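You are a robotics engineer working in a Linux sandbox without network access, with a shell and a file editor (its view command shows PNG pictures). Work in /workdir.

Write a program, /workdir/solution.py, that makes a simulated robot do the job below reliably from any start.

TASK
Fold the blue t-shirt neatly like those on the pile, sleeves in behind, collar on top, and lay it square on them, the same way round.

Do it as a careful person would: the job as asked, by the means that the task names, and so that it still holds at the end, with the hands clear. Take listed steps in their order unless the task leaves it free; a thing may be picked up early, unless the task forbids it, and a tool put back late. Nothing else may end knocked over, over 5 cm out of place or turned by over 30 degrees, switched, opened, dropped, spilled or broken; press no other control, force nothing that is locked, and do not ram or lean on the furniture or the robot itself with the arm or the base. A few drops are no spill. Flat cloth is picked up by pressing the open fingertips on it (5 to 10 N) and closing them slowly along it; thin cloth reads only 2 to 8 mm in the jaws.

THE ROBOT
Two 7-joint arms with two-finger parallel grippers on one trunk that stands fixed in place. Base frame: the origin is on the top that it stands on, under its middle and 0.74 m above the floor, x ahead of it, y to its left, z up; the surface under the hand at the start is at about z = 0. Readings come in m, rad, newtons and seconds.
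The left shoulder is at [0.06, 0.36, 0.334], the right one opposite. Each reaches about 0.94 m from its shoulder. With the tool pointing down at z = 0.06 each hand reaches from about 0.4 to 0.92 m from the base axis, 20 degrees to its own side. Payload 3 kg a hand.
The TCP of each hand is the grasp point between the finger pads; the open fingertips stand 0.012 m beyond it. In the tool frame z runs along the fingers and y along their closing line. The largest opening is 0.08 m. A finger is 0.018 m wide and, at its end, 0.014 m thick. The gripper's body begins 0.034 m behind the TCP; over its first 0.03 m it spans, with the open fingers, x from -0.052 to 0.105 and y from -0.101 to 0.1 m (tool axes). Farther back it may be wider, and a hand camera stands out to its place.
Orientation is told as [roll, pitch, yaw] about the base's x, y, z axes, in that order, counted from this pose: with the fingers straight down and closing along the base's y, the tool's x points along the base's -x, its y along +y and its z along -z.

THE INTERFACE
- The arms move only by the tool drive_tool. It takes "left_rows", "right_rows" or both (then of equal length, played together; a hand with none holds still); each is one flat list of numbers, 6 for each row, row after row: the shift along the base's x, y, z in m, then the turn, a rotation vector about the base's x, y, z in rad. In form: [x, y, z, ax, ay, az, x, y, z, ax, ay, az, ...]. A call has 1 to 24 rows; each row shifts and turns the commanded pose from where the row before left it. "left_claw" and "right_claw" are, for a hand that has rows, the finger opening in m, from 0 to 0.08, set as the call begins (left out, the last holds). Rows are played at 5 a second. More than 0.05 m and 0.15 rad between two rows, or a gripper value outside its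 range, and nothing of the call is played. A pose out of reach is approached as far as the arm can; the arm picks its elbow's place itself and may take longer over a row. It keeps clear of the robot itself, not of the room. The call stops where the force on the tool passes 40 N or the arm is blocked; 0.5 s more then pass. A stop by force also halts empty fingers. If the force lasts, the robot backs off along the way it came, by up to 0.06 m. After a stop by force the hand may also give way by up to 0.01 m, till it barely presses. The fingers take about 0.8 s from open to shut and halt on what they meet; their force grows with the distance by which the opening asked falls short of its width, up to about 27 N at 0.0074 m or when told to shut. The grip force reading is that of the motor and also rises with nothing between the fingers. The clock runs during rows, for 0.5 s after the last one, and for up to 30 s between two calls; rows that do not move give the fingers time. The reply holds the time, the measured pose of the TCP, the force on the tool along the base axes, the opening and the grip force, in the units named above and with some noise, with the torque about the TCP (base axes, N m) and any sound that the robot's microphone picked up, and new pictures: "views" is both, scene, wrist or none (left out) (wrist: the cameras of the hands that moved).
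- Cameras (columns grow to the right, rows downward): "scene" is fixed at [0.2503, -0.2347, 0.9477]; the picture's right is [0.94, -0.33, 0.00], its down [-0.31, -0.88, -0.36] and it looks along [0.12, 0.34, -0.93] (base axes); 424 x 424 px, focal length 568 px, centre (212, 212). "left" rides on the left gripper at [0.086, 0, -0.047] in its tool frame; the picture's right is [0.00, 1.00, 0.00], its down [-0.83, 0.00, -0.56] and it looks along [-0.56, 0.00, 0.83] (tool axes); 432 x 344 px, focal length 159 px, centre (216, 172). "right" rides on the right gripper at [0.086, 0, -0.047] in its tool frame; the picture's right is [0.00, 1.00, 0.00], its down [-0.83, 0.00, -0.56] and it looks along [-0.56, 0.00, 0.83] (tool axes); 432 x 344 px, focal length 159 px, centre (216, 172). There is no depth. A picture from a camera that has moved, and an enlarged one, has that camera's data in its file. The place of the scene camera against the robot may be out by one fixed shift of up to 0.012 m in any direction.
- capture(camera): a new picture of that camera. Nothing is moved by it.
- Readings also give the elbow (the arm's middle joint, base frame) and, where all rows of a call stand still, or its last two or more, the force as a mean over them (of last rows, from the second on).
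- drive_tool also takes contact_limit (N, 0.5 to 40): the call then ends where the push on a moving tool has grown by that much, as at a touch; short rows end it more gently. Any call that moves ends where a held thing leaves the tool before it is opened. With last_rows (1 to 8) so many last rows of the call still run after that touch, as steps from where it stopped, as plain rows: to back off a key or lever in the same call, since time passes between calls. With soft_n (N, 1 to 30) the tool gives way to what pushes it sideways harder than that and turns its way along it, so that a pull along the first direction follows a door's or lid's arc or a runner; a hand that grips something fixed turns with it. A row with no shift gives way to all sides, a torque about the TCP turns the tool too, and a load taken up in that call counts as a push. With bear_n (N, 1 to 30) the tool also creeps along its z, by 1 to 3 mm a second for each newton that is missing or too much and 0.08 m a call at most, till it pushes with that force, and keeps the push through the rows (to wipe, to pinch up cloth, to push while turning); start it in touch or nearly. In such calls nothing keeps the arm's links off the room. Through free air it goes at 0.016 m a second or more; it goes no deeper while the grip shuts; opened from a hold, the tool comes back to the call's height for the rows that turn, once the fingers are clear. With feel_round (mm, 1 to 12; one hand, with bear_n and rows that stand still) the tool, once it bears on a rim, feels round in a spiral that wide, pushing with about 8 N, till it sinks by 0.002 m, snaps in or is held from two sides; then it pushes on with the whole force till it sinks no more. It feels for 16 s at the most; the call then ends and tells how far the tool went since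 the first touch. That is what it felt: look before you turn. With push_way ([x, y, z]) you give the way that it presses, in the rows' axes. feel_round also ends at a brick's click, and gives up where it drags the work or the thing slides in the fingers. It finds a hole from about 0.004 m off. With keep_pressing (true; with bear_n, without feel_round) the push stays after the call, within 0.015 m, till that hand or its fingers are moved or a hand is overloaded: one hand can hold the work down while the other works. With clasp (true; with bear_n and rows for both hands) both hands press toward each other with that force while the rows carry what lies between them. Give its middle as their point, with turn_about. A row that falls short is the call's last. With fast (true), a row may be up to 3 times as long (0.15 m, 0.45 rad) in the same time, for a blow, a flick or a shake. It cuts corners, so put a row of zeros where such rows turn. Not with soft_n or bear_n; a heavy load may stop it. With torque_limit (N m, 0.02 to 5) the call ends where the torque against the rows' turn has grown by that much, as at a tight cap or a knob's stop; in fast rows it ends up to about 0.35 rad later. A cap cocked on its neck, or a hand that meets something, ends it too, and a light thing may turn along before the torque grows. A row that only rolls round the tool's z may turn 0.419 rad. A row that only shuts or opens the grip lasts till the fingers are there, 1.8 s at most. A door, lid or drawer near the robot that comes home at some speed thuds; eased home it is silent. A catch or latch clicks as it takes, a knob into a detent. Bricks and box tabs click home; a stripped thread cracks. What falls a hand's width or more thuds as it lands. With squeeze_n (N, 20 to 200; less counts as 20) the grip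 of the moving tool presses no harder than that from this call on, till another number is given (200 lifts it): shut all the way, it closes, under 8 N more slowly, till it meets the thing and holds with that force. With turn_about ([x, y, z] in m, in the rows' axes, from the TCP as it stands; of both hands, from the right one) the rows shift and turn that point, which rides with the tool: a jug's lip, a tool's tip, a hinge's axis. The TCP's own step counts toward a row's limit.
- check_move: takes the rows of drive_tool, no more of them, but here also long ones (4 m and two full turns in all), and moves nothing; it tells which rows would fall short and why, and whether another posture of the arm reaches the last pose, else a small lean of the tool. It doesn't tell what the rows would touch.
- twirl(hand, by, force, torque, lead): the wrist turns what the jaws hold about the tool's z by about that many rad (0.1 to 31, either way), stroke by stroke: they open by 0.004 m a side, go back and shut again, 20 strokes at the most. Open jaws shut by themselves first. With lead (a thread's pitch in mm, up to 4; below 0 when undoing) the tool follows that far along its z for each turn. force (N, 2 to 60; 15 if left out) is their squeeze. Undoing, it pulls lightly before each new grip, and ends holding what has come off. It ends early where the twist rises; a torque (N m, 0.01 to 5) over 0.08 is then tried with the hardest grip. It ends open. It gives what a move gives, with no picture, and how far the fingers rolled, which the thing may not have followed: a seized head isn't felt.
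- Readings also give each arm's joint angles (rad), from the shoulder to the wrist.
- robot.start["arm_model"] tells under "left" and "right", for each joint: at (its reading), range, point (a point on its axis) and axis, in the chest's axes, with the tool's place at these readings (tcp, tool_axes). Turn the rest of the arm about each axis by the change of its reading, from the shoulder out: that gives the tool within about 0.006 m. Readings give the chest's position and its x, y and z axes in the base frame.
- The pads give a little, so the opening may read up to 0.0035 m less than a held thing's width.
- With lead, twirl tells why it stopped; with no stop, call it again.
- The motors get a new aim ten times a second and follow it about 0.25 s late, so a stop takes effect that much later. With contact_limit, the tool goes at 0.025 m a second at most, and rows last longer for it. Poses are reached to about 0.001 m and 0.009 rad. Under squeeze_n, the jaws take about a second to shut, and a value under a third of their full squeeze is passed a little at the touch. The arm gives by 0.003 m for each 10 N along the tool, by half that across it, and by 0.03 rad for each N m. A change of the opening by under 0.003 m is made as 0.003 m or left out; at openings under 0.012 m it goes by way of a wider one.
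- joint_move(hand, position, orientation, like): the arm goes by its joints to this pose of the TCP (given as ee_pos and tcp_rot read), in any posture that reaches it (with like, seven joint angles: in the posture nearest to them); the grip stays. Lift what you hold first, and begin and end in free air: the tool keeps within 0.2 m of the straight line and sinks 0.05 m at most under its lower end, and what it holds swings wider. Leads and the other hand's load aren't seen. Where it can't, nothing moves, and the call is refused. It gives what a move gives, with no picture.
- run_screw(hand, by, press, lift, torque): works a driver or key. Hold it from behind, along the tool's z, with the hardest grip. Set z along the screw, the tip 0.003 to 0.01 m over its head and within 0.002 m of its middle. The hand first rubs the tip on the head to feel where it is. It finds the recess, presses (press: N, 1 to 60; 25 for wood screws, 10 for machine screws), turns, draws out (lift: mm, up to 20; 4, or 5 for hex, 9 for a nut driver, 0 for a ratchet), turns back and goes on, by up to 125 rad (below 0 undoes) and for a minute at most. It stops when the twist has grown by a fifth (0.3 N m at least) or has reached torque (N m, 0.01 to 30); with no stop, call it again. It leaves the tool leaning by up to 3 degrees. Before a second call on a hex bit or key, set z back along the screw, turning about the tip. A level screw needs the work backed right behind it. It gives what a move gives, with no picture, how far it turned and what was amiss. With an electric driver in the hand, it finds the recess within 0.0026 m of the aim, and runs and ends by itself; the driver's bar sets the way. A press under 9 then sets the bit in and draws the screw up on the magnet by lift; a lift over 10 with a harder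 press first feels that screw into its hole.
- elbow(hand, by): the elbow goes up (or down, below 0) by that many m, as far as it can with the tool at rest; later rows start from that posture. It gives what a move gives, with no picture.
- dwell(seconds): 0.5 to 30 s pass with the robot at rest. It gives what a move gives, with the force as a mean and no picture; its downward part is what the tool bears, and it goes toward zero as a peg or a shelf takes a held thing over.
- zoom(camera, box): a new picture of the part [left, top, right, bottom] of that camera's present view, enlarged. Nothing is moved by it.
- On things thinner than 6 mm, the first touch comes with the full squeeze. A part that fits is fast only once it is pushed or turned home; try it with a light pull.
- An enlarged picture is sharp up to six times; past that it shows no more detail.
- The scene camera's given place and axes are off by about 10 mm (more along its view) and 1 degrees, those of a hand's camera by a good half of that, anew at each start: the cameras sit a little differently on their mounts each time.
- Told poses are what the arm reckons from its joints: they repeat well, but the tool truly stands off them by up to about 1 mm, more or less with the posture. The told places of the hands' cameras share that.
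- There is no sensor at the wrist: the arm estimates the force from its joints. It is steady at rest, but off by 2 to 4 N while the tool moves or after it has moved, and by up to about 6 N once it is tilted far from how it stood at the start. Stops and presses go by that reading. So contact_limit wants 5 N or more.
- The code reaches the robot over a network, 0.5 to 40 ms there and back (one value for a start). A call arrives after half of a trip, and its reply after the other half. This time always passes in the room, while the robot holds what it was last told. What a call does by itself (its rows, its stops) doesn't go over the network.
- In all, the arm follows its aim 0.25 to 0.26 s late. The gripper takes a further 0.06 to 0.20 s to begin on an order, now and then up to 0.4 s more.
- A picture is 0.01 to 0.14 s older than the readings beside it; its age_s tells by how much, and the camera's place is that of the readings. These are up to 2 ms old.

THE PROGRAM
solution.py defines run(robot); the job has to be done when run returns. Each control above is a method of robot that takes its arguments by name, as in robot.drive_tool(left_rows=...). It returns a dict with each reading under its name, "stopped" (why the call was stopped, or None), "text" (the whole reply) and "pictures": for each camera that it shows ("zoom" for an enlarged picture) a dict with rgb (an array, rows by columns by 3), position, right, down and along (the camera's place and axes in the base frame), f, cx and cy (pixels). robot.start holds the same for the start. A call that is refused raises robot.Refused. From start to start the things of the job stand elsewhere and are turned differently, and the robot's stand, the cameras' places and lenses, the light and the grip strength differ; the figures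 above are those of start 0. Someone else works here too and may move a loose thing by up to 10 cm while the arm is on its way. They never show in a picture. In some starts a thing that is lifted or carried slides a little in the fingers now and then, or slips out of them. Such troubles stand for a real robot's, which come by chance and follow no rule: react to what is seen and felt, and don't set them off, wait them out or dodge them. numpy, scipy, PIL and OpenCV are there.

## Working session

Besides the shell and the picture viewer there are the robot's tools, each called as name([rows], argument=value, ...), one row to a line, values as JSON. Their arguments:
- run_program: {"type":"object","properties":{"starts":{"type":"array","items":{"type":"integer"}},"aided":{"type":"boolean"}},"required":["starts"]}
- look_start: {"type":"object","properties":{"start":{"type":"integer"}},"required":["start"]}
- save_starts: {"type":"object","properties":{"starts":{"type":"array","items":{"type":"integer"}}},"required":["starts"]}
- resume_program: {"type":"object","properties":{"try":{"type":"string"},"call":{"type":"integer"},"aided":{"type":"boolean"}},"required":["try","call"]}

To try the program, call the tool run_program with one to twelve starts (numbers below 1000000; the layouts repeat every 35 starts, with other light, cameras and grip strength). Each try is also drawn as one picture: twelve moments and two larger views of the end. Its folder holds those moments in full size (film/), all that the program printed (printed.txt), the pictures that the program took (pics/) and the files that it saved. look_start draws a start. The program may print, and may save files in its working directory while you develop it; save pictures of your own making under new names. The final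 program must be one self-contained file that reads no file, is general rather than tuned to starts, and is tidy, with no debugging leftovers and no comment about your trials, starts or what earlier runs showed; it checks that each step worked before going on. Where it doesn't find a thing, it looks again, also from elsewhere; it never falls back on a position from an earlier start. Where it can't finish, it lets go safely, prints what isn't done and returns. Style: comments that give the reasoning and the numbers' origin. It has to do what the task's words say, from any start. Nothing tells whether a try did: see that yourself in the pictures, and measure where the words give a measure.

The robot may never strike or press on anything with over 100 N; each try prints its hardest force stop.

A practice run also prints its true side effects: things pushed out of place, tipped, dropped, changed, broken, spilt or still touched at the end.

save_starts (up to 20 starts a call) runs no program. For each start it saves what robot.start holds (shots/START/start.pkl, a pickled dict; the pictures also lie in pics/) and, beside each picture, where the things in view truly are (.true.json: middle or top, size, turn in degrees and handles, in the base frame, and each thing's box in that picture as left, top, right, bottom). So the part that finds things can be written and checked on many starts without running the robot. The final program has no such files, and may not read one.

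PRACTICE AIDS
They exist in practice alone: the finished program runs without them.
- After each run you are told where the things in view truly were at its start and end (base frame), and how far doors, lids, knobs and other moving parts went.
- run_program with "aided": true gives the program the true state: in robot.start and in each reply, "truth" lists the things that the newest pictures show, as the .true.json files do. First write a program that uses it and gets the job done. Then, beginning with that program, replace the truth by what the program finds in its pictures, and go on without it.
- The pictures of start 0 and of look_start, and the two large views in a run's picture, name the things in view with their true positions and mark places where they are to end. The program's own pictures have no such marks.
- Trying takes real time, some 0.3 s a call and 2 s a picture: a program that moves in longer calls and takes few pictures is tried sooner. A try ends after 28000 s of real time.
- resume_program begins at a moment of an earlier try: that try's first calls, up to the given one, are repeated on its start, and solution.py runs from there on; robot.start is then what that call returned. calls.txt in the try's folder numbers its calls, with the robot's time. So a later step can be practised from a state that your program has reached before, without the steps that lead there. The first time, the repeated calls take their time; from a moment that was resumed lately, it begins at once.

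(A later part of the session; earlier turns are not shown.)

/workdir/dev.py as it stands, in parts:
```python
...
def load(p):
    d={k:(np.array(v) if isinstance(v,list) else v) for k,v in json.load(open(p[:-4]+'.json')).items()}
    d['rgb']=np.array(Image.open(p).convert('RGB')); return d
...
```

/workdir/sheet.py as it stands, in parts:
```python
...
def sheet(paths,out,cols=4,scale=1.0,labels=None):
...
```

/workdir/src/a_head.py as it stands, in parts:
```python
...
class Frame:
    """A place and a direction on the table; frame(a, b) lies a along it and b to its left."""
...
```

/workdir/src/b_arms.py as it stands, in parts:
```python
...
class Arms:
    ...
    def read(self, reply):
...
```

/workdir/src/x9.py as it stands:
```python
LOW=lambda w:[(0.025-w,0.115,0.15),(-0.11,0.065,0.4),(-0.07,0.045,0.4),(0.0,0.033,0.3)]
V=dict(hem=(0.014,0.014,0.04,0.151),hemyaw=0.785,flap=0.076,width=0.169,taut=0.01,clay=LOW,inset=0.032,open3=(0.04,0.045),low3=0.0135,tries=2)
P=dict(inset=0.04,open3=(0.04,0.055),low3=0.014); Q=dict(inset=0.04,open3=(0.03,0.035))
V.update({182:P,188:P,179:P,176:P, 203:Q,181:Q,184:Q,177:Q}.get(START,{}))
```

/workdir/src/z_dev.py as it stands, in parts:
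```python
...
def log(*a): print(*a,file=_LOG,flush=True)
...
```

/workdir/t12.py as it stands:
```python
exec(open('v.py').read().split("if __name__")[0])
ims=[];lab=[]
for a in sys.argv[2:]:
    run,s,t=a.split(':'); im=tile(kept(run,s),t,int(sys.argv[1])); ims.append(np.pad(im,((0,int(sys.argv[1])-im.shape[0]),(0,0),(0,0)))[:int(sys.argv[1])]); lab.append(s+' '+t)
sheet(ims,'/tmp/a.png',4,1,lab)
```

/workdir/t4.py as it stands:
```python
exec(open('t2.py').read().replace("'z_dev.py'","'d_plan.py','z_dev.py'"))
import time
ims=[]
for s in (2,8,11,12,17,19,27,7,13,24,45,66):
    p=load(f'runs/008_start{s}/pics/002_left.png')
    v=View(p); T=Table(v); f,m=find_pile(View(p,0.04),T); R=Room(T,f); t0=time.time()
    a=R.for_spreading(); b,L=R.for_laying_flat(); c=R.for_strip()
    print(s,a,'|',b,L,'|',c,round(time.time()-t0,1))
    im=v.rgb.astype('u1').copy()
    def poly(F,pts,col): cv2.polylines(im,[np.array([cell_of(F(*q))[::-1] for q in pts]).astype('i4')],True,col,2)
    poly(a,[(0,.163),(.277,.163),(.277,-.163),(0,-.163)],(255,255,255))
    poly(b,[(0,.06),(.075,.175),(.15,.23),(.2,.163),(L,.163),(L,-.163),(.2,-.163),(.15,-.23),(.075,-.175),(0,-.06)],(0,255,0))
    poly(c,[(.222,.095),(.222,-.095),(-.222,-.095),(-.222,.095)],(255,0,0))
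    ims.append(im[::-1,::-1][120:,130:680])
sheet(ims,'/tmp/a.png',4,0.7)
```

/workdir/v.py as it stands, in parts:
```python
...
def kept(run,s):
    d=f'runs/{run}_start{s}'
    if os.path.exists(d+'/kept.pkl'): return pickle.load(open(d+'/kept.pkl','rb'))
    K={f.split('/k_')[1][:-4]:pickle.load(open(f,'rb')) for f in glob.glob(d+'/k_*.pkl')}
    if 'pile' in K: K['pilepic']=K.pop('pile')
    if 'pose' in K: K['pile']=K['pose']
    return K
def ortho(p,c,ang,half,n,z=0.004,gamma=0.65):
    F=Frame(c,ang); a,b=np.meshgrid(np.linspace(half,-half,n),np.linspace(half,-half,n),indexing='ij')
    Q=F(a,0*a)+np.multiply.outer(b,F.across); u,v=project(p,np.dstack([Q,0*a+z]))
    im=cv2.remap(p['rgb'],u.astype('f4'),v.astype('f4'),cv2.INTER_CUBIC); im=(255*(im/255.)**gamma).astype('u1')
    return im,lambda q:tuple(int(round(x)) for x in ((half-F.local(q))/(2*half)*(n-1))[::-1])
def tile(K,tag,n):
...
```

run_program(starts=[182,188,179,176,203,181,184,177,206,193,178,194])

```text
start 182: the program ran to its end; ended at 175 s after 119 calls; force stops 1, the hardest at 40 N; side effects: none; picture: runs/016_start182/film.png
truly, at the start (base frame, m): blue t-shirt middle [0.391, -0.215, 0.035], its own corners (two of the hem, then the upper outer ends) [[0.466, -0.216, 0.002], [0.398, -0.22, 0.001], [0.337, -0.123, 0.001], [0.45, -0.297, 0.001]], the middle of its top edge [0.301, -0.193, 0.002], 21% lying open; folded blue t-shirt middle [0.387, 0.145, 0.037], turned 102.0 degrees; folded blue t-shirt middle [0.374, 0.144, 0.016], turned 100.0 degrees; t-shirt board middle [0.38, 0.147, 0.003], turned 101.0 degrees
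truly, at the end (base frame, m): blue t-shirt middle [0.393, 0.152, 0.063], its own corners (two of the hem, then the upper outer ends) [[0.339, 0.089, 0.049], [0.335, 0.096, 0.062], [0.331, 0.089, 0.074], [0.404, 0.192, 0.061]], the middle of its top edge [0.286, 0.136, 0.06], 24% lying open; folded blue t-shirt middle [0.387, 0.145, 0.037], turned 102.0 degrees; folded blue t-shirt middle [0.374, 0.144, 0.016], turned 100.0 degrees; t-shirt board middle [0.38, 0.147, 0.003], turned 101.0 degrees
The shirt lies folded on the pile.

start 188: the program ran to its end; ended at 177 s after 119 calls; force stops 0; side effects: none; picture: runs/016_start188/film.png
truly, at the start (base frame, m): blue t-shirt middle [0.22, -0.005, 0.035], its own corners (two of the hem, then the upper outer ends) [[0.295, 0.002, 0.002], [0.227, -0.009, 0.001], [0.156, 0.081, 0.001], [0.288, -0.08, 0.001]], the middle of its top edge [0.129, 0.007, 0.002], 21% lying open; folded blue t-shirt middle [0.315, 0.309, 0.037], turned 107.0 degrees; folded blue t-shirt middle [0.302, 0.309, 0.016], turned 104.0 degrees; t-shirt board middle [0.308, 0.31, 0.003], turned 105.0 degrees
truly, at the end (base frame, m): blue t-shirt middle [0.319, 0.308, 0.06], its own corners (two of the hem, then the upper outer ends) [[0.258, 0.195, 0.058], [0.208, 0.32, 0.056], [0.299, 0.274, 0.057], [0.25, 0.32, 0.059]], the middle of its top edge [0.21, 0.3, 0.056], 29% lying open; folded blue t-shirt middle [0.316, 0.309, 0.037], turned 107.0 degrees; folded blue t-shirt middle [0.302, 0.309, 0.016], turned 104.0 degrees; t-shirt board middle [0.308, 0.31, 0.003], turned 105.0 degrees
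The shirt lies folded on the pile.

start 179: the program ran to its end; ended at 176 s after 124 calls; force stops 0; side effects: none; picture: runs/016_start179/film.png
truly, at the start (base frame, m): blue t-shirt middle [0.381, 0.13, 0.035], its own corners (two of the hem, then the upper outer ends) [[0.455, 0.147, 0.002], [0.39, 0.127, 0.001], [0.307, 0.207, 0.001], [0.458, 0.064, 0.001]], the middle of its top edge [0.289, 0.13, 0.002], 21% lying open; folded blue t-shirt middle [0.438, 0.498, 0.037], turned 87.0 degrees; folded blue t-shirt middle [0.429, 0.51, 0.016], turned 84.0 degrees; t-shirt board middle [0.432, 0.502, 0.003], turned 85.0 degrees
truly, at the end (base frame, m): blue t-shirt middle [0.437, 0.5, 0.063], its own corners (two of the hem, then the upper outer ends) [[0.361, 0.456, 0.056], [0.347, 0.53, 0.054], [0.389, 0.458, 0.068], [0.393, 0.567, 0.066]], the middle of its top edge [0.321, 0.517, 0.044], 28% lying open; folded blue t-shirt middle [0.439, 0.498, 0.037], turned 87.0 degrees; folded blue t-shirt middle [0.429, 0.51, 0.016], turned 84.0 degrees; t-shirt board middle [0.432, 0.502, 0.003], turned 85.0 degrees
The shirt lies folded on the pile.

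start 176: the program ran to its end; ended at 181 s after 119 calls; force stops 0; side effects: none; picture: runs/016_start176/film.png
truly, at the start (base frame, m): blue t-shirt middle [0.404, -0.037, 0.035], its own corners (two of the hem, then the upper outer ends) [[0.478, -0.054, 0.002], [0.41, -0.044, 0.001], [0.37, 0.064, 0.001], [0.445, -0.13, 0.001]], the middle of its top edge [0.321, 0.002, 0.002], 21% lying open; folded blue t-shirt middle [0.384, 0.317, 0.037], turned 117.0 degrees
truly, at the end (base frame, m): blue t-shirt middle [0.388, 0.326, 0.062], its own corners (two of the hem, then the upper outer ends) [[0.365, 0.248, 0.073], [0.257, 0.34, 0.059], [0.36, 0.269, 0.07], [0.312, 0.346, 0.068]], the middle of its top edge [0.29, 0.293, 0.05], 26% lying open; folded blue t-shirt middle [0.384, 0.317, 0.037], turned 117.0 degrees; folded blue t-shirt middle [0.371, 0.322, 0.016], turned 115.0 degrees; t-shirt board middle [0.376, 0.317, 0.003], turned 116.0 degrees
The shirt lies folded on the pile.

start 203: the program ran to its end; ended at 203 s after 142 calls; force stops 0; side effects: none; picture: runs/016_start203/film.png
truly, at the start (base frame, m): blue t-shirt middle [0.344, 0.121, 0.035], its own corners (two of the hem, then the upper outer ends) [[0.419, 0.126, 0.002], [0.351, 0.116, 0.001], [0.282, 0.208, 0.001], [0.41, 0.044, 0.001]], the middle of its top edge [0.253, 0.135, 0.002], 21% lying open; folded blue t-shirt middle [0.376, 0.408, 0.037], turned 65.0 degrees; t-shirt board middle [0.371, 0.414, 0.003], turned 64.0 degrees
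truly, at the end (base frame, m): blue t-shirt middle [0.449, -0.004, 0.009], its own corners (two of the hem, then the upper outer ends) [[0.501, 0.227, 0.002], [0.36, 0.176, 0.003], [0.286, -0.075, 0.006], [0.399, -0.089, 0.002]], the middle of its top edge [0.496, -0.213, 0.003], 62% lying open; folded blue t-shirt middle [0.376, 0.408, 0.037], turned 65.0 degrees; folded blue t-shirt middle [0.371, 0.415, 0.016], turned 62.0 degrees; t-shirt board middle [0.371, 0.414, 0.003], turned 64.0 degrees
Not done: the shirt is not folded

start 181: the program ran to its end; ended at 193 s after 119 calls; force stops 0; side effects: none; picture: runs/016_start181/film.png
truly, at the start (base frame, m): blue t-shirt middle [0.368, -0.027, 0.035], its own corners (two of the hem, then the upper outer ends) [[0.442, -0.012, 0.002], [0.377, -0.03, 0.001], [0.296, 0.052, 0.001], [0.443, -0.095, 0.001]], the middle of its top edge [0.276, -0.024, 0.002], 21% lying open; folded blue t-shirt middle [0.381, 0.334, 0.037], turned 80.0 degrees; folded blue t-shirt middle [0.373, 0.348, 0.016], turned 78.0 degrees; t-shirt board middle [0.375, 0.339, 0.003], turned 79.0 degrees
truly, at the end (base frame, m): blue t-shirt middle [0.382, 0.331, 0.064], its own corners (two of the hem, then the upper outer ends) [[0.307, 0.286, 0.071], [0.309, 0.361, 0.051], [0.331, 0.285, 0.075], [0.33, 0.39, 0.071]], the middle of its top edge [0.281, 0.361, 0.049], 25% lying open; folded blue t-shirt middle [0.381, 0.334, 0.037], turned 80.0 degrees; folded blue t-shirt middle [0.373, 0.348, 0.016], turned 78.0 degrees; t-shirt board middle [0.375, 0.339, 0.003], turned 79.0 degrees
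The shirt lies folded on the pile.

start 184: the program ran to its end; ended at 190 s after 119 calls; force stops 0; side effects: none; picture: runs/016_start184/film.png
truly, at the start (base frame, m): blue t-shirt middle [0.359, 0.08, 0.035], its own corners (two of the hem, then the upper outer ends) [[0.433, 0.064, 0.002], [0.365, 0.074, 0.001], [0.325, 0.182, 0.001], [0.4, -0.012, 0.001]], the middle of its top edge [0.276, 0.12, 0.002], 21% lying open; folded blue t-shirt middle [0.351, 0.39, 0.037], turned 96.0 degrees; folded blue t-shirt middle [0.338, 0.393, 0.016], turned 94.0 degrees; t-shirt board middle [0.344, 0.393, 0.003], turned 95.0 degrees
truly, at the end (base frame, m): blue t-shirt middle [0.351, 0.393, 0.066], its own corners (two of the hem, then the upper outer ends) [[0.298, 0.356, 0.053], [0.259, 0.41, 0.053], [0.309, 0.342, 0.065], [0.28, 0.417, 0.071]], the middle of its top edge [0.252, 0.421, 0.049], 25% lying open; folded blue t-shirt middle [0.351, 0.39, 0.037], turned 96.0 degrees; folded blue t-shirt middle [0.338, 0.393, 0.016], turned 94.0 degrees; t-shirt board middle [0.344, 0.393, 0.003], turned 95.0 degrees
The shirt lies folded on the pile.

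start 177: the program ran to its end; ended at 183 s after 118 calls; force stops 0; side effects: none; picture: runs/016_start177/film.png
truly, at the start (base frame, m): blue t-shirt middle [0.253, 0.055, 0.035], its own corners (two of the hem, then the upper outer ends) [[0.287, -0.012, 0.002], [0.251, 0.047, 0.001], [0.309, 0.146, 0.001], [0.208, -0.035, 0.001]], the middle of its top edge [0.23, 0.145, 0.002], 21% lying open; folded blue t-shirt middle [0.549, 0.193, 0.037], turned 42.0 degrees; folded blue t-shirt middle [0.549, 0.208, 0.016], turned 40.0 degrees; t-shirt board middle [0.547, 0.2, 0.003], turned 41.0 degrees
truly, at the end (base frame, m): blue t-shirt middle [0.551, 0.194, 0.063], its own corners (two of the hem, then the upper outer ends) [[0.482, 0.222, 0.065], [0.502, 0.276, 0.052], [0.48, 0.201, 0.064], [0.567, 0.269, 0.066]], the middle of its top edge [0.484, 0.275, 0.049], 25% lying open; folded blue t-shirt middle [0.55, 0.194, 0.037], turned 44.0 degrees; folded blue t-shirt middle [0.549, 0.208, 0.016], turned 40.0 degrees; t-shirt board middle [0.547, 0.2, 0.003], turned 41.0 degrees
The shirt lies folded on the pile.

start 206: the program ran to its end; ended at 200 s after 120 calls; force stops 0; side effects: none; picture: runs/016_start206/film.png
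truly, at the start (base frame, m): blue t-shirt middle [0.272, 0.097, 0.035], its own corners (two of the hem, then the upper outer ends) [[0.347, 0.11, 0.002], [0.28, 0.093, 0.001], [0.202, 0.177, 0.001], [0.346, 0.028, 0.001]], the middle of its top edge [0.18, 0.101, 0.002], 21% lying open; folded blue t-shirt middle [0.349, 0.367, 0.037], turned 103.0 degrees; folded blue t-shirt middle [0.336, 0.366, 0.016], turned 101.0 degrees; t-shirt board middle [0.342, 0.369, 0.003], turned 102.0 degrees
truly, at the end (base frame, m): blue t-shirt middle [0.356, 0.372, 0.062], its own corners (two of the hem, then the upper outer ends) [[0.266, 0.298, 0.057], [0.249, 0.38, 0.056], [0.316, 0.336, 0.07], [0.312, 0.423, 0.069]], the middle of its top edge [0.254, 0.357, 0.06], 25% lying open; folded blue t-shirt middle [0.349, 0.367, 0.037], turned 103.0 degrees; folded blue t-shirt middle [0.336, 0.366, 0.016], turned 101.0 degrees; t-shirt board middle [0.342, 0.369, 0.003], turned 102.0 degrees
The shirt lies folded on the pile.

start 193: the program ran to its end; ended at 178 s after 121 calls; force stops 0; side effects: none; picture: runs/016_start193/film.png
truly, at the start (base frame, m): blue t-shirt middle [0.307, 0.127, 0.035], its own corners (two of the hem, then the upper outer ends) [[0.381, 0.11, 0.002], [0.313, 0.12, 0.001], [0.272, 0.228, 0.001], [0.349, 0.034, 0.001]], the middle of its top edge [0.224, 0.165, 0.002], 21% lying open; folded blue t-shirt middle [0.398, 0.467, 0.037], turned 106.0 degrees; t-shirt board middle [0.39, 0.468, 0.003], turned 105.0 degrees
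truly, at the end (base frame, m): blue t-shirt middle [0.411, 0.463, 0.063], its own corners (two of the hem, then the upper outer ends) [[0.355, 0.397, 0.053], [0.32, 0.455, 0.064], [0.377, 0.432, 0.063], [0.332, 0.482, 0.072]], the middle of its top edge [0.305, 0.428, 0.049], 27% lying open; folded blue t-shirt middle [0.398, 0.467, 0.037], turned 106.0 degrees; folded blue t-shirt middle [0.384, 0.466, 0.016], turned 103.0 degrees; t-shirt board middle [0.39, 0.468, 0.003], turned 105.0 degrees
The shirt lies folded on the pile.

start 178: the program ran to its end; ended at 192 s after 119 calls; force stops 0; side effects: none; picture: runs/016_start178/film.png
truly, at the start (base frame, m): blue t-shirt middle [0.28, 0.098, 0.035], its own corners (two of the hem, then the upper outer ends) [[0.355, 0.106, 0.002], [0.287, 0.094, 0.001], [0.215, 0.183, 0.001], [0.349, 0.024, 0.001]], the middle of its top edge [0.189, 0.109, 0.002], 21% lying open; folded blue t-shirt middle [0.411, 0.35, 0.037], turned 94.0 degrees; folded blue t-shirt middle [0.398, 0.355, 0.016], turned 91.0 degrees; t-shirt board middle [0.404, 0.353, 0.003], turned 92.0 degrees
truly, at the end (base frame, m): blue t-shirt middle [0.413, 0.349, 0.063], its own corners (two of the hem, then the upper outer ends) [[0.337, 0.281, 0.057], [0.334, 0.374, 0.054], [0.345, 0.314, 0.055], [0.361, 0.408, 0.072]], the middle of its top edge [0.306, 0.352, 0.05], 27% lying open; folded blue t-shirt middle [0.411, 0.35, 0.037], turned 94.0 degrees; folded blue t-shirt middle [0.398, 0.355, 0.016], turned 91.0 degrees; t-shirt board middle [0.404, 0.353, 0.003], turned 92.0 degrees
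The shirt lies folded on the pile.

start 194: the program ran to its end; ended at 175 s after 119 calls; force stops 0; side effects: none; picture: runs/016_start194/film.png
truly, at the start (base frame, m): blue t-shirt middle [0.333, 0.074, 0.035], its own corners (two of the hem, then the upper outer ends) [[0.401, 0.042, 0.002], [0.337, 0.066, 0.001], [0.321, 0.18, 0.001], [0.354, -0.025, 0.001]], the middle of its top edge [0.26, 0.13, 0.002], 21% lying open; folded blue t-shirt middle [0.583, 0.197, 0.037], turned 57.0 degrees; folded blue t-shirt middle [0.572, 0.206, 0.016], turned 54.0 degrees; t-shirt board middle [0.579, 0.204, 0.003], turned 56.0 degrees
truly, at the end (base frame, m): blue t-shirt middle [0.589, 0.19, 0.066], its own corners (two of the hem, then the upper outer ends) [[0.521, 0.155, 0.057], [0.549, 0.271, 0.049], [0.53, 0.177, 0.058], [0.545, 0.266, 0.064]], the middle of its top edge [0.496, 0.25, 0.049], 25% lying open; folded blue t-shirt middle [0.583, 0.197, 0.037], turned 57.0 degrees; folded blue t-shirt middle [0.572, 0.206, 0.016], turned 54.0 degrees; t-shirt board middle [0.579, 0.204, 0.003], turned 56.0 degrees
The shirt lies folded on the pile.
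```

```bash
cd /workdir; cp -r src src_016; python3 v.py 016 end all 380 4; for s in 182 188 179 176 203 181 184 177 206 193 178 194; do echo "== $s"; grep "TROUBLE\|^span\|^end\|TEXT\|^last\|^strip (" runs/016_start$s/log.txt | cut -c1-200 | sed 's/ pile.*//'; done
```

```text
== 182
span 0.357 0.348 folded True
strip (0.214, -0.302) at 36 deg print [0.134 0.013] edges [-0.08   0.077] [-0.082  0.08 ] [-0.075  0.079] [-0.077  0.078] [-0.079  0.074] [-0.086  0.07 ]
last (0.093, 0.078, 0.4)
end out 0.003 print 0.021 0.02 7.0
== 188
span 0.352 0.357 folded False
strip (0.375, -0.264) at 86 deg print [0.128 0.005] edges [-0.082  0.08 ] [-0.081  0.08 ] [-0.08   0.083] [-0.083  0.083] [-0.087  0.086] [-0.091  0.086]
last (0.093, 0.078, 0.4)
end out 0.016 print 0.011 0.014 -7.0
== 179
span 0.355 0.353 folded False
strip (0.313, -0.203) at 62 deg print [0.126 0.006] edges [-0.075  0.078] [-0.086  0.078] [-0.076  0.079] [-0.079  0.081] [-0.084  0.08 ] [-0.089  0.079]
last (np.float64(0.06899999999999999), np.float64(0.11800000000000001), 0.0)
   TEXT ['right hand : row 1 (row 1: the arm is stretched; short by 0.022 m and 0.035 rad)']
end out 0.005 print -0.001 0.007 -2.0
== 176
span 0.354 0.329 folded False
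strip (0.283, -0.229) at 50 deg print [0.13  0.002] edges [-0.077  0.078] [-0.082  0.079] [-0.077  0.08 ] [-0.079  0.08 ] [-0.082  0.081] [-0.081  0.082]
last (0.093, 0.078, 0.4)
end out 0.012 print 0.021 0.01 -7.0
== 203
span 0.356 0.349 folded False
span 0.358 0.317 folded True
== 181
span 0.354 0.331 folded False
strip (0.283, -0.221) at 52 deg print [0.124 0.001] edges [-0.079  0.078] [-0.082  0.079] [-0.077  0.082] [-0.078  0.079] [-0.079  0.073] [-0.079  0.06 ]
last (0.093, 0.078, 0.4)
end out 0.001 print 0.007 0.004 -2.0
== 184
span 0.349 0.354 folded False
strip (0.304, -0.196) at 68 deg print [0.116 0.012] edges [-0.066  0.073] [-0.084  0.074] [-0.067  0.073] [-0.073  0.076] [-0.078  0.074] [-0.083  0.079]
last (0.093, 0.078, 0.4)
end out 0.004 print 0.005 0.023 -0.0
== 177
span 0.357 0.35 folded False
strip (0.231, -0.252) at 48 deg print [0.126 0.006] edges [-0.066  0.075] [-0.085  0.072] [-0.067  0.073] [-0.07   0.072] [-0.073  0.071] [-0.078  0.069]
last (0.093, 0.078, 0.4)
end out 0.003 print 0.015 0.006 -1.0
== 206
   TEXT ['left hand : row 8 (row 8: the arm would meet the other arm; short by 0.044 m and 0.07 rad)']
span 0.359 0.359 folded False
strip (0.268, -0.227) at 61 deg print [0.13  0.007] edges [-0.079  0.078] [-0.078  0.077] [-0.075  0.078] [-0.078  0.078] [-0.08   0.078] [-0.084  0.076]
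   TEXT ["left hand : row 12 (row 12: the arm would meet the robot's body; short by 0.006 m and 0.035 rad)"]
last (0.093, 0.078, 0.4)
end out 0.009 print 0.022 0.008 0.0
== 193
span 0.361 0.366 folded False
strip (0.297, -0.204) at 61 deg print [ 0.126 -0.004] edges [-0.086  0.083] [-0.083  0.083] [-0.083  0.086] [-0.086  0.086] [-0.088  0.084] [-0.089  0.081]
last (np.float64(0.087), np.float64(0.088), 0.0)
   TEXT ['right hand : row 1 (row 1: the arm is stretched; short by 0.022 m and 0.07 rad)']
end out 0.015 print 0.016 -0.007 2.0
== 178
span 0.362 0.355 folded False
strip (0.267, -0.226) at 61 deg print [ 0.125 -0.001] edges [-0.082  0.078] [-0.079  0.08 ] [-0.077  0.081] [-0.08   0.079] [-0.082  0.078] [-0.083  0.073]
last (0.093, 0.078, 0.4)
end out 0.012 print 0.017 0.007 -3.0
== 194
span 0.364 0.357 folded False
strip (0.237, -0.258) at 47 deg print [0.122 0.005] edges [-0.076  0.074] [-0.078  0.075] [-0.07   0.076] [-0.072  0.073] [-0.074  0.071] [-0.076  0.077]
last (0.093, 0.078, 0.4)
end out 0.004 print 0.011 0.002 4.0
```

View /tmp/a.png

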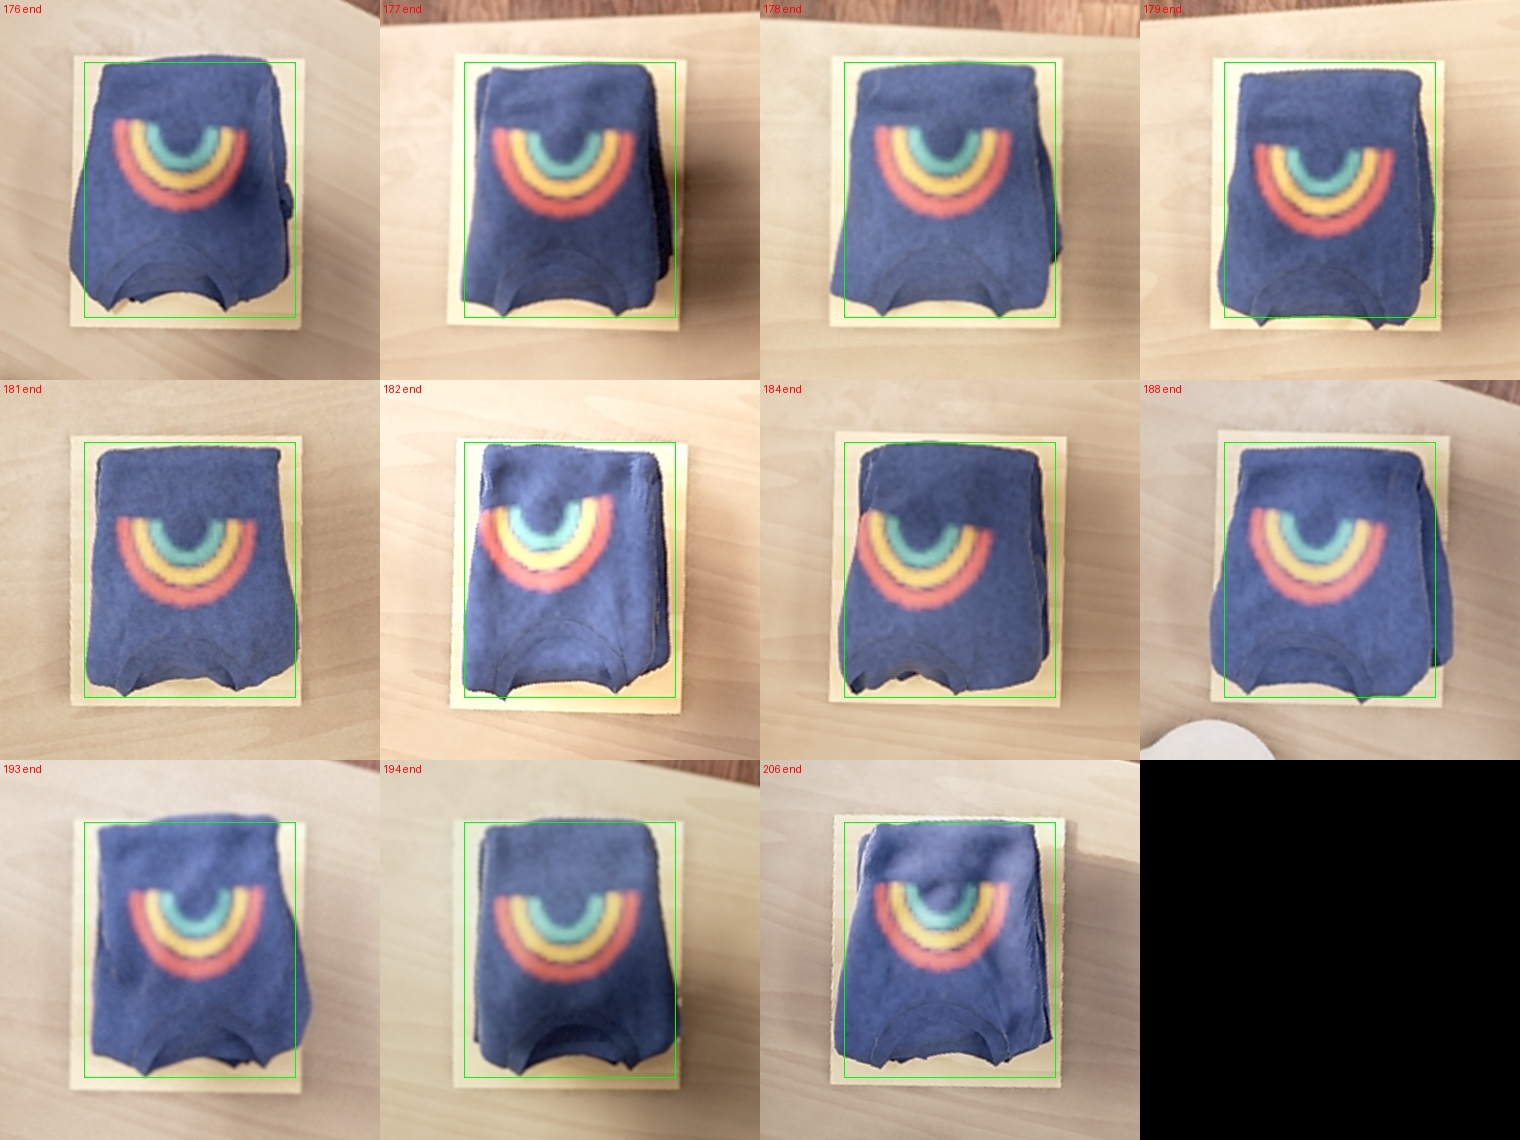

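```bash
cd /workdir && cat > t20.py <<'EOF'
import sys; sys.argv=sys.argv[:1]+sys.argv[1:]
exec(open('v.py').read().split("if __name__")[0])
run=sys.argv[1]; ims=[];lab=[]
for s in sys.argv[2].split(','):
    K=kept(run,s); c,ang=K['pile']; F=Frame(c,ang)
    im,px=ortho(K['pilepic'],c,ang,.17,380,.048); cv2.polylines(im,[np.array([px(F(i*.1145,j*.0945)) for i,j in((1,1),(1,-1),(-1,-1),(-1,1))])],True,(0,255,0),1)
    ims+=[im,tile(K,'strip',380),tile(K,'4hangl',380),tile(K,'side',380)]; lab+=[s+' pile','strip','hang','side']
sheet(ims,'/tmp/a.png',4,1,lab)
EOF
python3 t20.py 016 178,188,184; python3 -c "
from PIL import Image; im=Image.open('/workdir/runs/016_start178/film.png'); print(im.size)"; ls runs/016_start178/film
```

```text
(1280, 1000)
00_0s.png
01_14s.png
02_31s.png
03_49s.png
04_61s.png
05_81s.png
06_92s.png
07_111s.png
08_127s.png
09_142s.png
10_176s.png
11_192s.png
```

View /tmp/a.png

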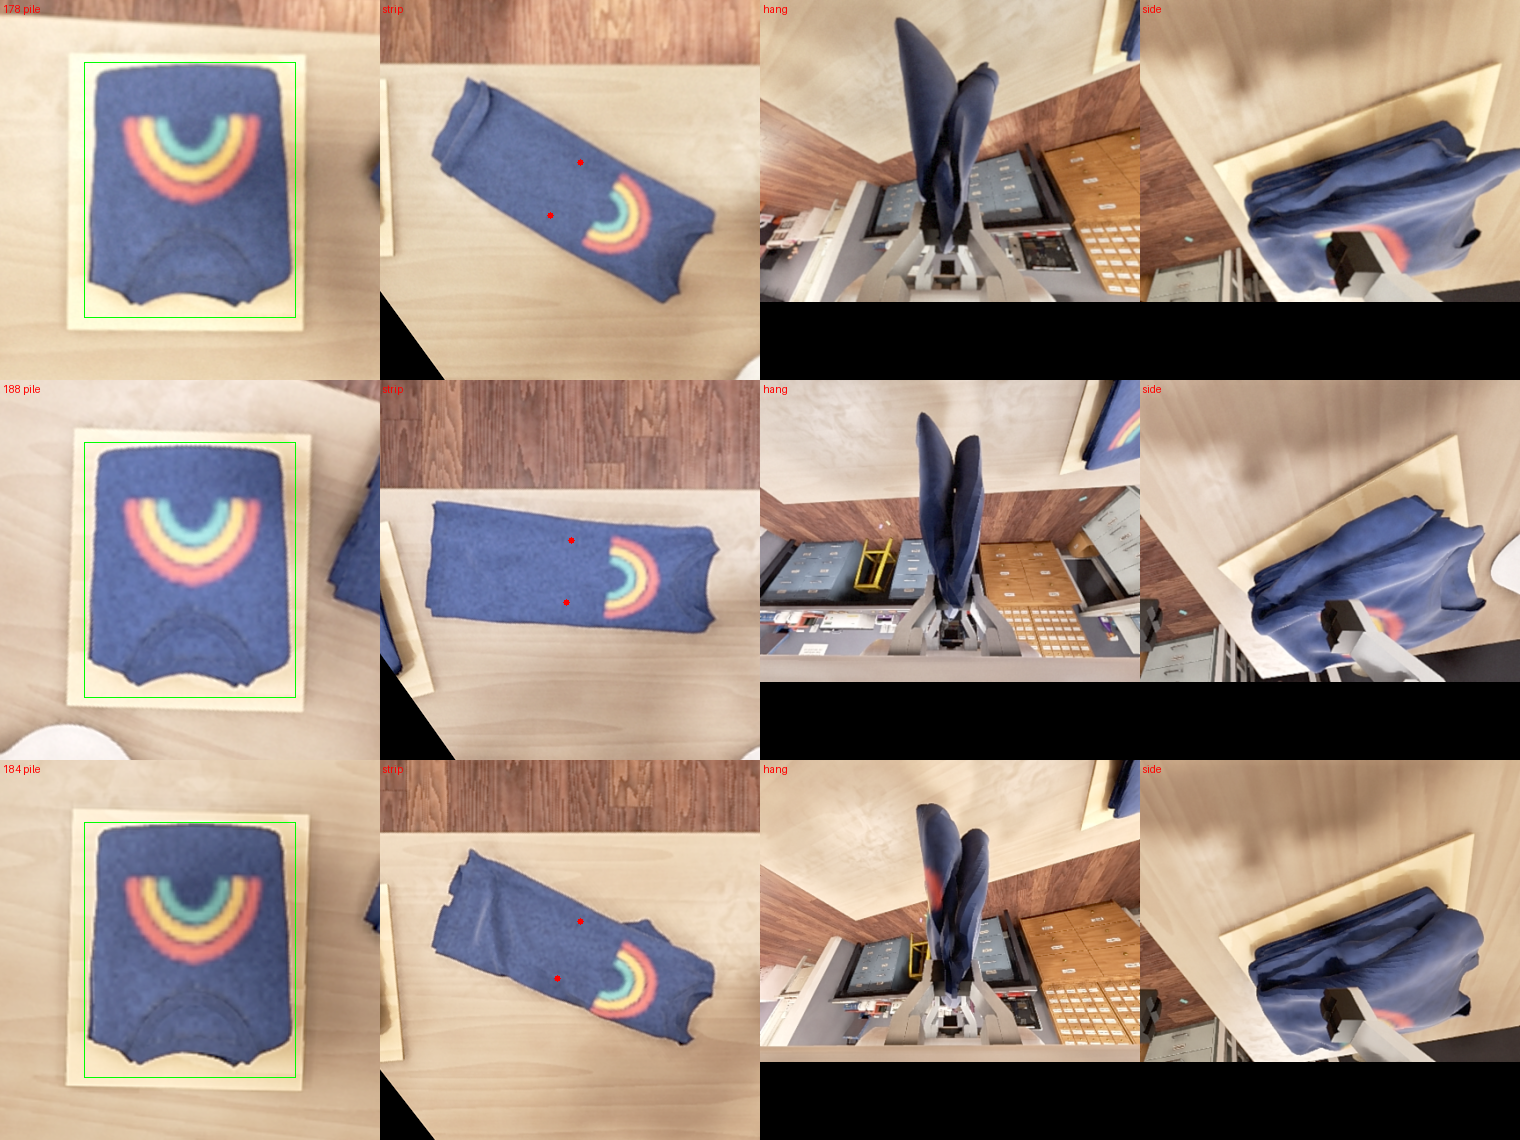

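View /workdir/runs/016_start178/film.png

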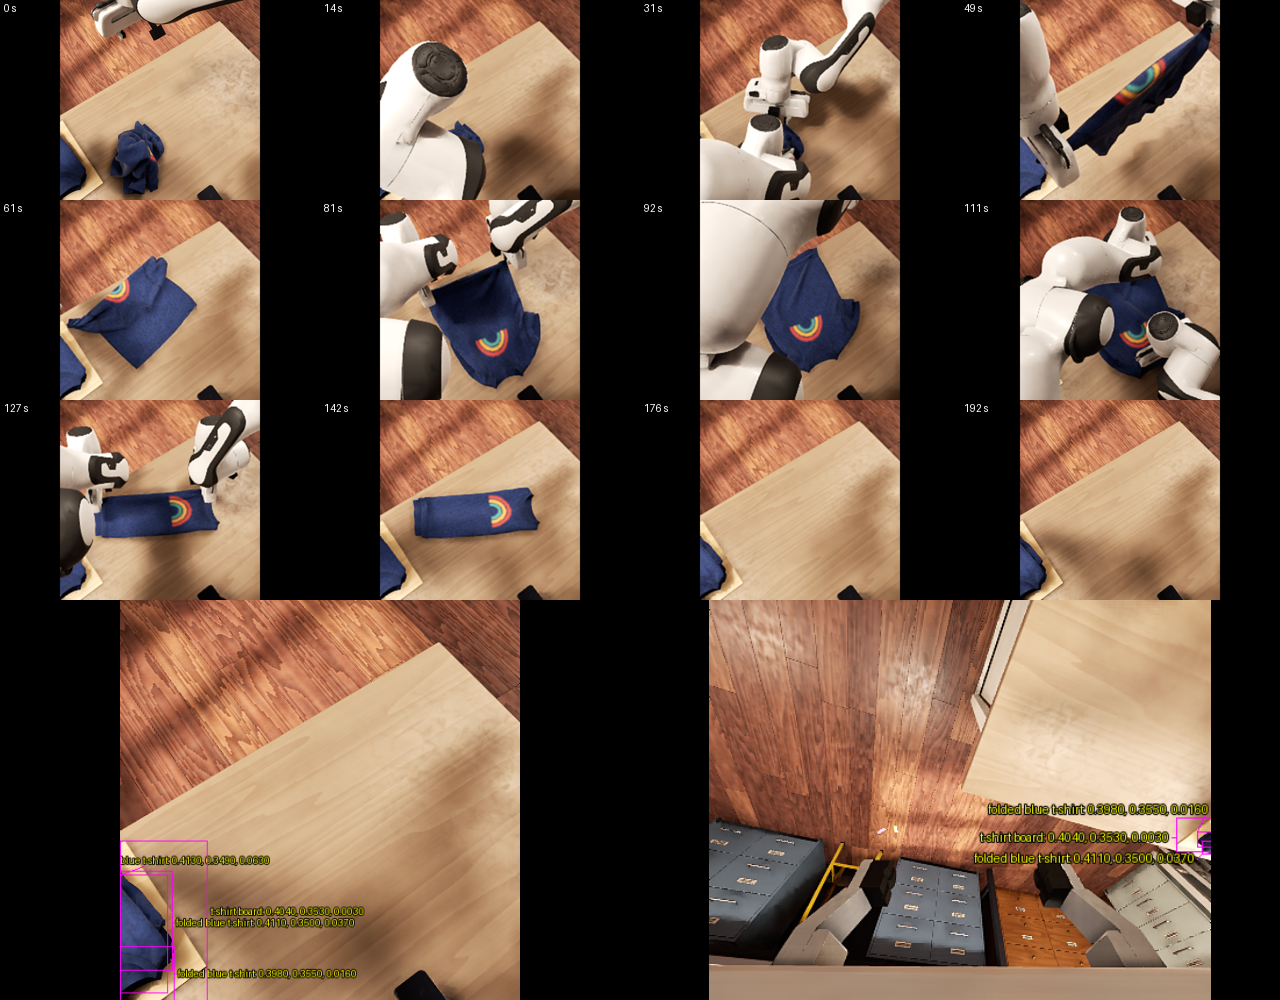

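```bash
cd /workdir && ls runs/016_start178 | grep -v "^k_"; ls runs/016_start178/pics | tail -4; python3 -c "
import json,glob
for f in glob.glob('shots/3/pics/*scene*.true.json'): print(json.dumps(json.load(open(f)))[:1800])
"; cat runs/016_start178/printed.txt | head; python3 t12.py 380 016:203:flat 016:203:flat2 016:203:flat_ 016:203:3hangl 016:184:flat 016:184:flat2 016:182:flat 016:182:flat2 016:177:flat 016:177:flat2 016:177:strip 016:182:strip; grep -A14 "^span" runs/016_start203/log.txt | cut -c1-130 | head -14
```

```text
calls.txt
film
film.png
log.txt
pics
printed.txt
solution.py
136_zoom.json
136_zoom.png
140_zoom.json
140_zoom.png
{"time_s": 0.0, "things": [{"name": "blue t-shirt", "centre": [0.28, 0.098, 0.035], "corners": [[0.299, -0.002, 0.003], [0.389, 0.033, 0.006], [0.282, 0.201, 0.005], [0.162, 0.107, 0.005]], "top_z": 0.118, "own_corners": [[0.355, 0.106, 0.002], [0.287, 0.094, 0.001], [0.215, 0.183, 0.001], [0.349, 0.024, 0.001]], "lies_open": 0.21, "neck": [0.189, 0.109, 0.002], "box": [161, 250, 272, 327]}, {"name": "folded blue t-shirt", "centre": [0.411, 0.35, 0.037], "size": [0.189, 0.229, 0.021], "yaw": 94.0, "tilt": 0, "foot_top_z": [0.027, 0.048], "box": [128, 127, 235, 221]}, {"name": "folded blue t-shirt", "centre": [0.398, 0.355, 0.016], "size": [0.189, 0.229, 0.021], "yaw": 91.0, "tilt": 0, "foot_top_z": [0.004, 0.028], "box": [127, 171, 232, 224]}, {"name": "t-shirt board", "centre": [0.404, 0.353, 0.003], "size": [0.23, 0.27, 0.006], "yaw": 92.0, "tilt": 0, "foot_top_z": [0.0, 0.006], "box": [107, 121, 251, 248]}]}
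The shirt lies folded on the pile.
span 0.356 0.349 folded False
[  644  98.8]  | l [ 0.502 -0.191  0.07 ] y-195 F[-0.2 -1.7  2.3] o35.4 | r [ 0.163 -0.101  0.044] y-12 F[ 0.2  0.  -0.1] o3.9 # [
[  660 100.5]  | l [ 0.501 -0.191  0.016] y-195 F[-0.7 -0.1  4.8] o35.4 | r [ 0.163 -0.101  0.044] y-12 F[0.2 0.1 0. ] o3.9 # [ 0.
[  677 102.2]  | l [ 0.501 -0.191  0.016] y-195 F[-0.4 -0.7  6.2] o1.8 | r [ 0.163 -0.101  0.044] y-12 F[0.  0.  0.1] o3.9 # [ 0.7
[  685 102.9]  | l [ 0.5   -0.19   0.047] y-195 F[-0.5 -1.   1.3] o1.8 | r [ 0.163 -0.101  0.044] y-12 F[0.2 0.  0.1] o3.9 # [ 0.7
[  697 104.2]  | l [ 0.54  -0.17   0.151] y-195 F[-0.3 -1.2  1.6] o1.8 | r [ 0.198 -0.079  0.15 ] y-11 F[ 1.   1.3 -0.7] o3.9 # [ 
[  731 107.6]  | l [0.506 0.136 0.379] y-115 F[ 1.2 -1.   1.1] o1.8 | r [ 0.356 -0.184  0.38 ] y65 F[ 0.1  0.8 -1.7] o3.7 # [ 0.4 
[  737 108.4]  | l [0.509 0.142 0.379] y-115 F[ 0.3 -1.4  0.1] o1.8 | r [ 0.353 -0.189  0.38 ] y65 F[-0.6  0.9 -0.2] o3.7 # [ 0.4 
strip at (0.350, -0.010) at 65 deg half 0.183
[  798 113.7]  | l [0.516 0.139 0.033] y-115 F[-0.4 -0.1  0.7] o1.8 | r [ 0.362 -0.194  0.033] y65 F[-0.6  2.4 -1.8] o3.7 # [ 0.4 
[  812 114.8]  | l [0.516 0.139 0.033] y-115 F[-0.2  0.3  0.7] o24.8 | r [ 0.362 -0.194  0.033] y65 F[-0.7  1.8 -1.8] o24.6 # [ 0.
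[  816 115.6]  | l [0.53  0.133 0.042] y-115 F[-0.6  0.2  0.8] o24.8 | r [ 0.376 -0.2    0.042] y65 F[-0.2  0.3 -1.1] o24.6 # [ 0.
[  818 116.9]  | l [0.529 0.133 0.251] y-115 F[-1.4  1.   0.7] o24.8 | r [ 0.375 -0.2    0.249] y65 F[-0.3 -0.7 -0.2] o24.6 # [ 0.
joint_move right
```

View /tmp/a.png

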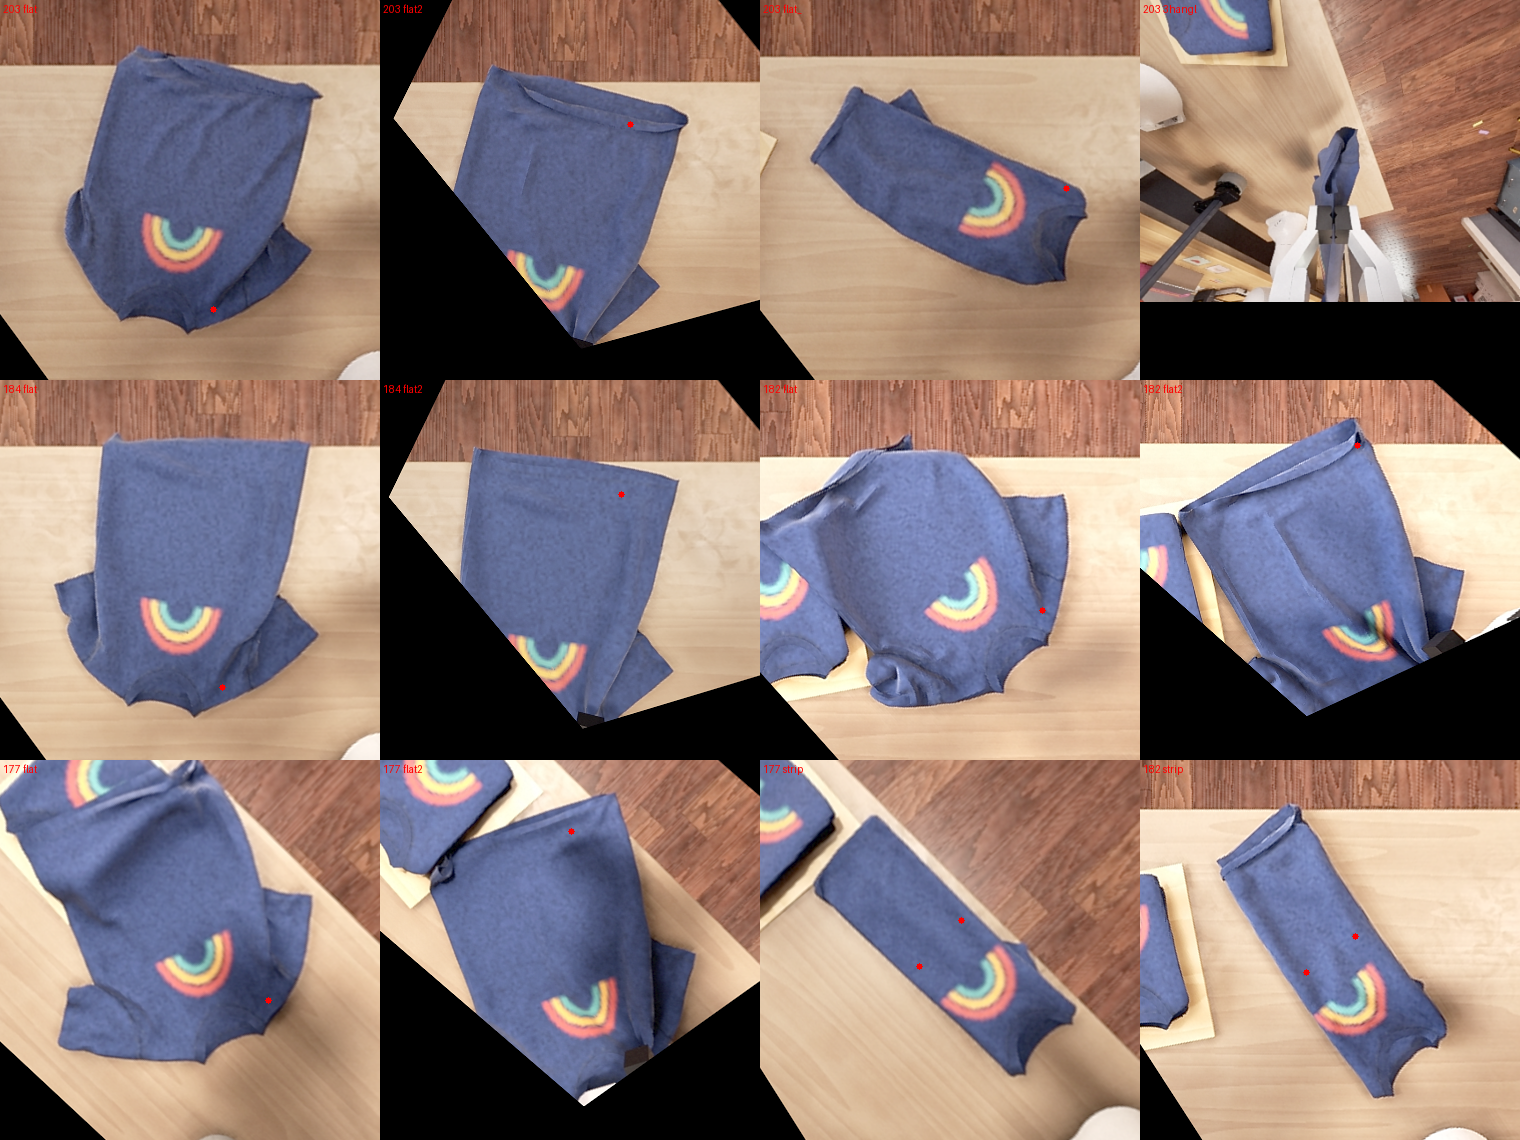

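```bash
cd /workdir && cat > op.py <<'EOF'
"""op.py RUN : jaw openings (mm) just before each release, per stage"""
import sys,glob,re
for f in sorted(glob.glob(f'runs/{sys.argv[1]}_start*/log.txt')):
    out=[];prev=None;first=None
    for l in open(f):
        if l.startswith('STAGE'): out.append('| '+l.split()[1][:5]); first=None
        if l.startswith('['):
            o=[float(x) for x in re.findall(r' o([\d.]+)',l)]
            if max(o)<15 and first is None: first=o
            if prev and max(prev)<15 and min(o)>15: out.append(f'{first[0]},{first[1]}>{prev[0]},{prev[1]}'); first=None
            prev=o
    print(f.split('start')[1].split('/')[0],*out)
EOF
python3 op.py 016; python3 v.py 016 3laidl,3laidr 178,184,193,177 380 4
```

```text
176 | sprea 3.9,3.6>3.4,3.4 | lay_f 3.4,3.9>2.8,3.9 | fold_ 7.6,4.5>7.0,4.5 | stack 6.4,6.7>6.2,6.4
177 | sprea 4.3,3.7>4.0,3.4 | lay_f 3.1,4.3>2.8,4.3 | fold_ 4.7,3.1>4.3,3.1 | stack 5.9,7.4>5.6,6.8
178 | sprea 6.0,4.0>3.7,3.7 | lay_f 3.7,3.7>3.2,3.7 | fold_ 6.5,4.0>4.0,4.0 | stack 7.5,7.0>6.5,6.3
179 | sprea 4.5,4.0>4.0,3.8 | lay_f 3.8,3.8>2.9,3.8 | fold_ 3.7,4.3>3.7,4.3 | stack 6.4,6.9>6.1,6.6
181 | sprea 4.0,3.2>3.2,3.2 | lay_f 2.9,4.0>2.9,4.0 | fold_ 4.7,4.0>3.2,3.6 | stack 6.1,6.1>5.4,5.0
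182 | sprea 3.6,3.6>3.2,3.2 | lay_f 3.6,4.0>3.2,4.0 | fold_ 5.2,4.4>4.8,4.4 | stack 5.2,6.8>5.2,6.4
184 | sprea 4.0,3.7>3.6,3.6 | lay_f 3.2,4.3>2.5,4.2 | fold_ 3.4,3.4>3.2,3.4 | stack 7.0,6.7>6.1,6.6
188 | sprea 3.7,3.5>3.3,3.3 | lay_f 2.4,3.3>2.2,3.3 | fold_ 5.1,4.0>3.5,4.0 | stack 6.6,6.6>6.2,5.9
193 | sprea 4.3,3.0>3.8,3.0 | lay_f 2.8,4.1>2.6,3.8 | fold_ 3.5,3.5>3.4,3.5 | stack 6.4,6.6>5.5,6.2
194 | sprea 4.6,3.5>4.6,3.5 | lay_f 2.8,4.6>2.4,4.2 | fold_ 2.8,4.2>2.4,3.8 | stack 6.3,7.3>5.9,6.6
203 | sprea 2.8,3.5>2.3,3.2 | lay_f 2.5,3.2>2.3,3.2 | fold_ 1.8,3.9>1.8,3.7 | fold_ 2.8,3.9>2.8,3.9 | sprea 3.9,3.0>3.7,3.0
206 | sprea 3.4,3.4>3.1,3.4 | lay_f 2.8,4.0>2.5,4.0 | fold_ 6.2,4.3>3.1,4.3 | stack 6.5,6.8>5.3,6.8
```

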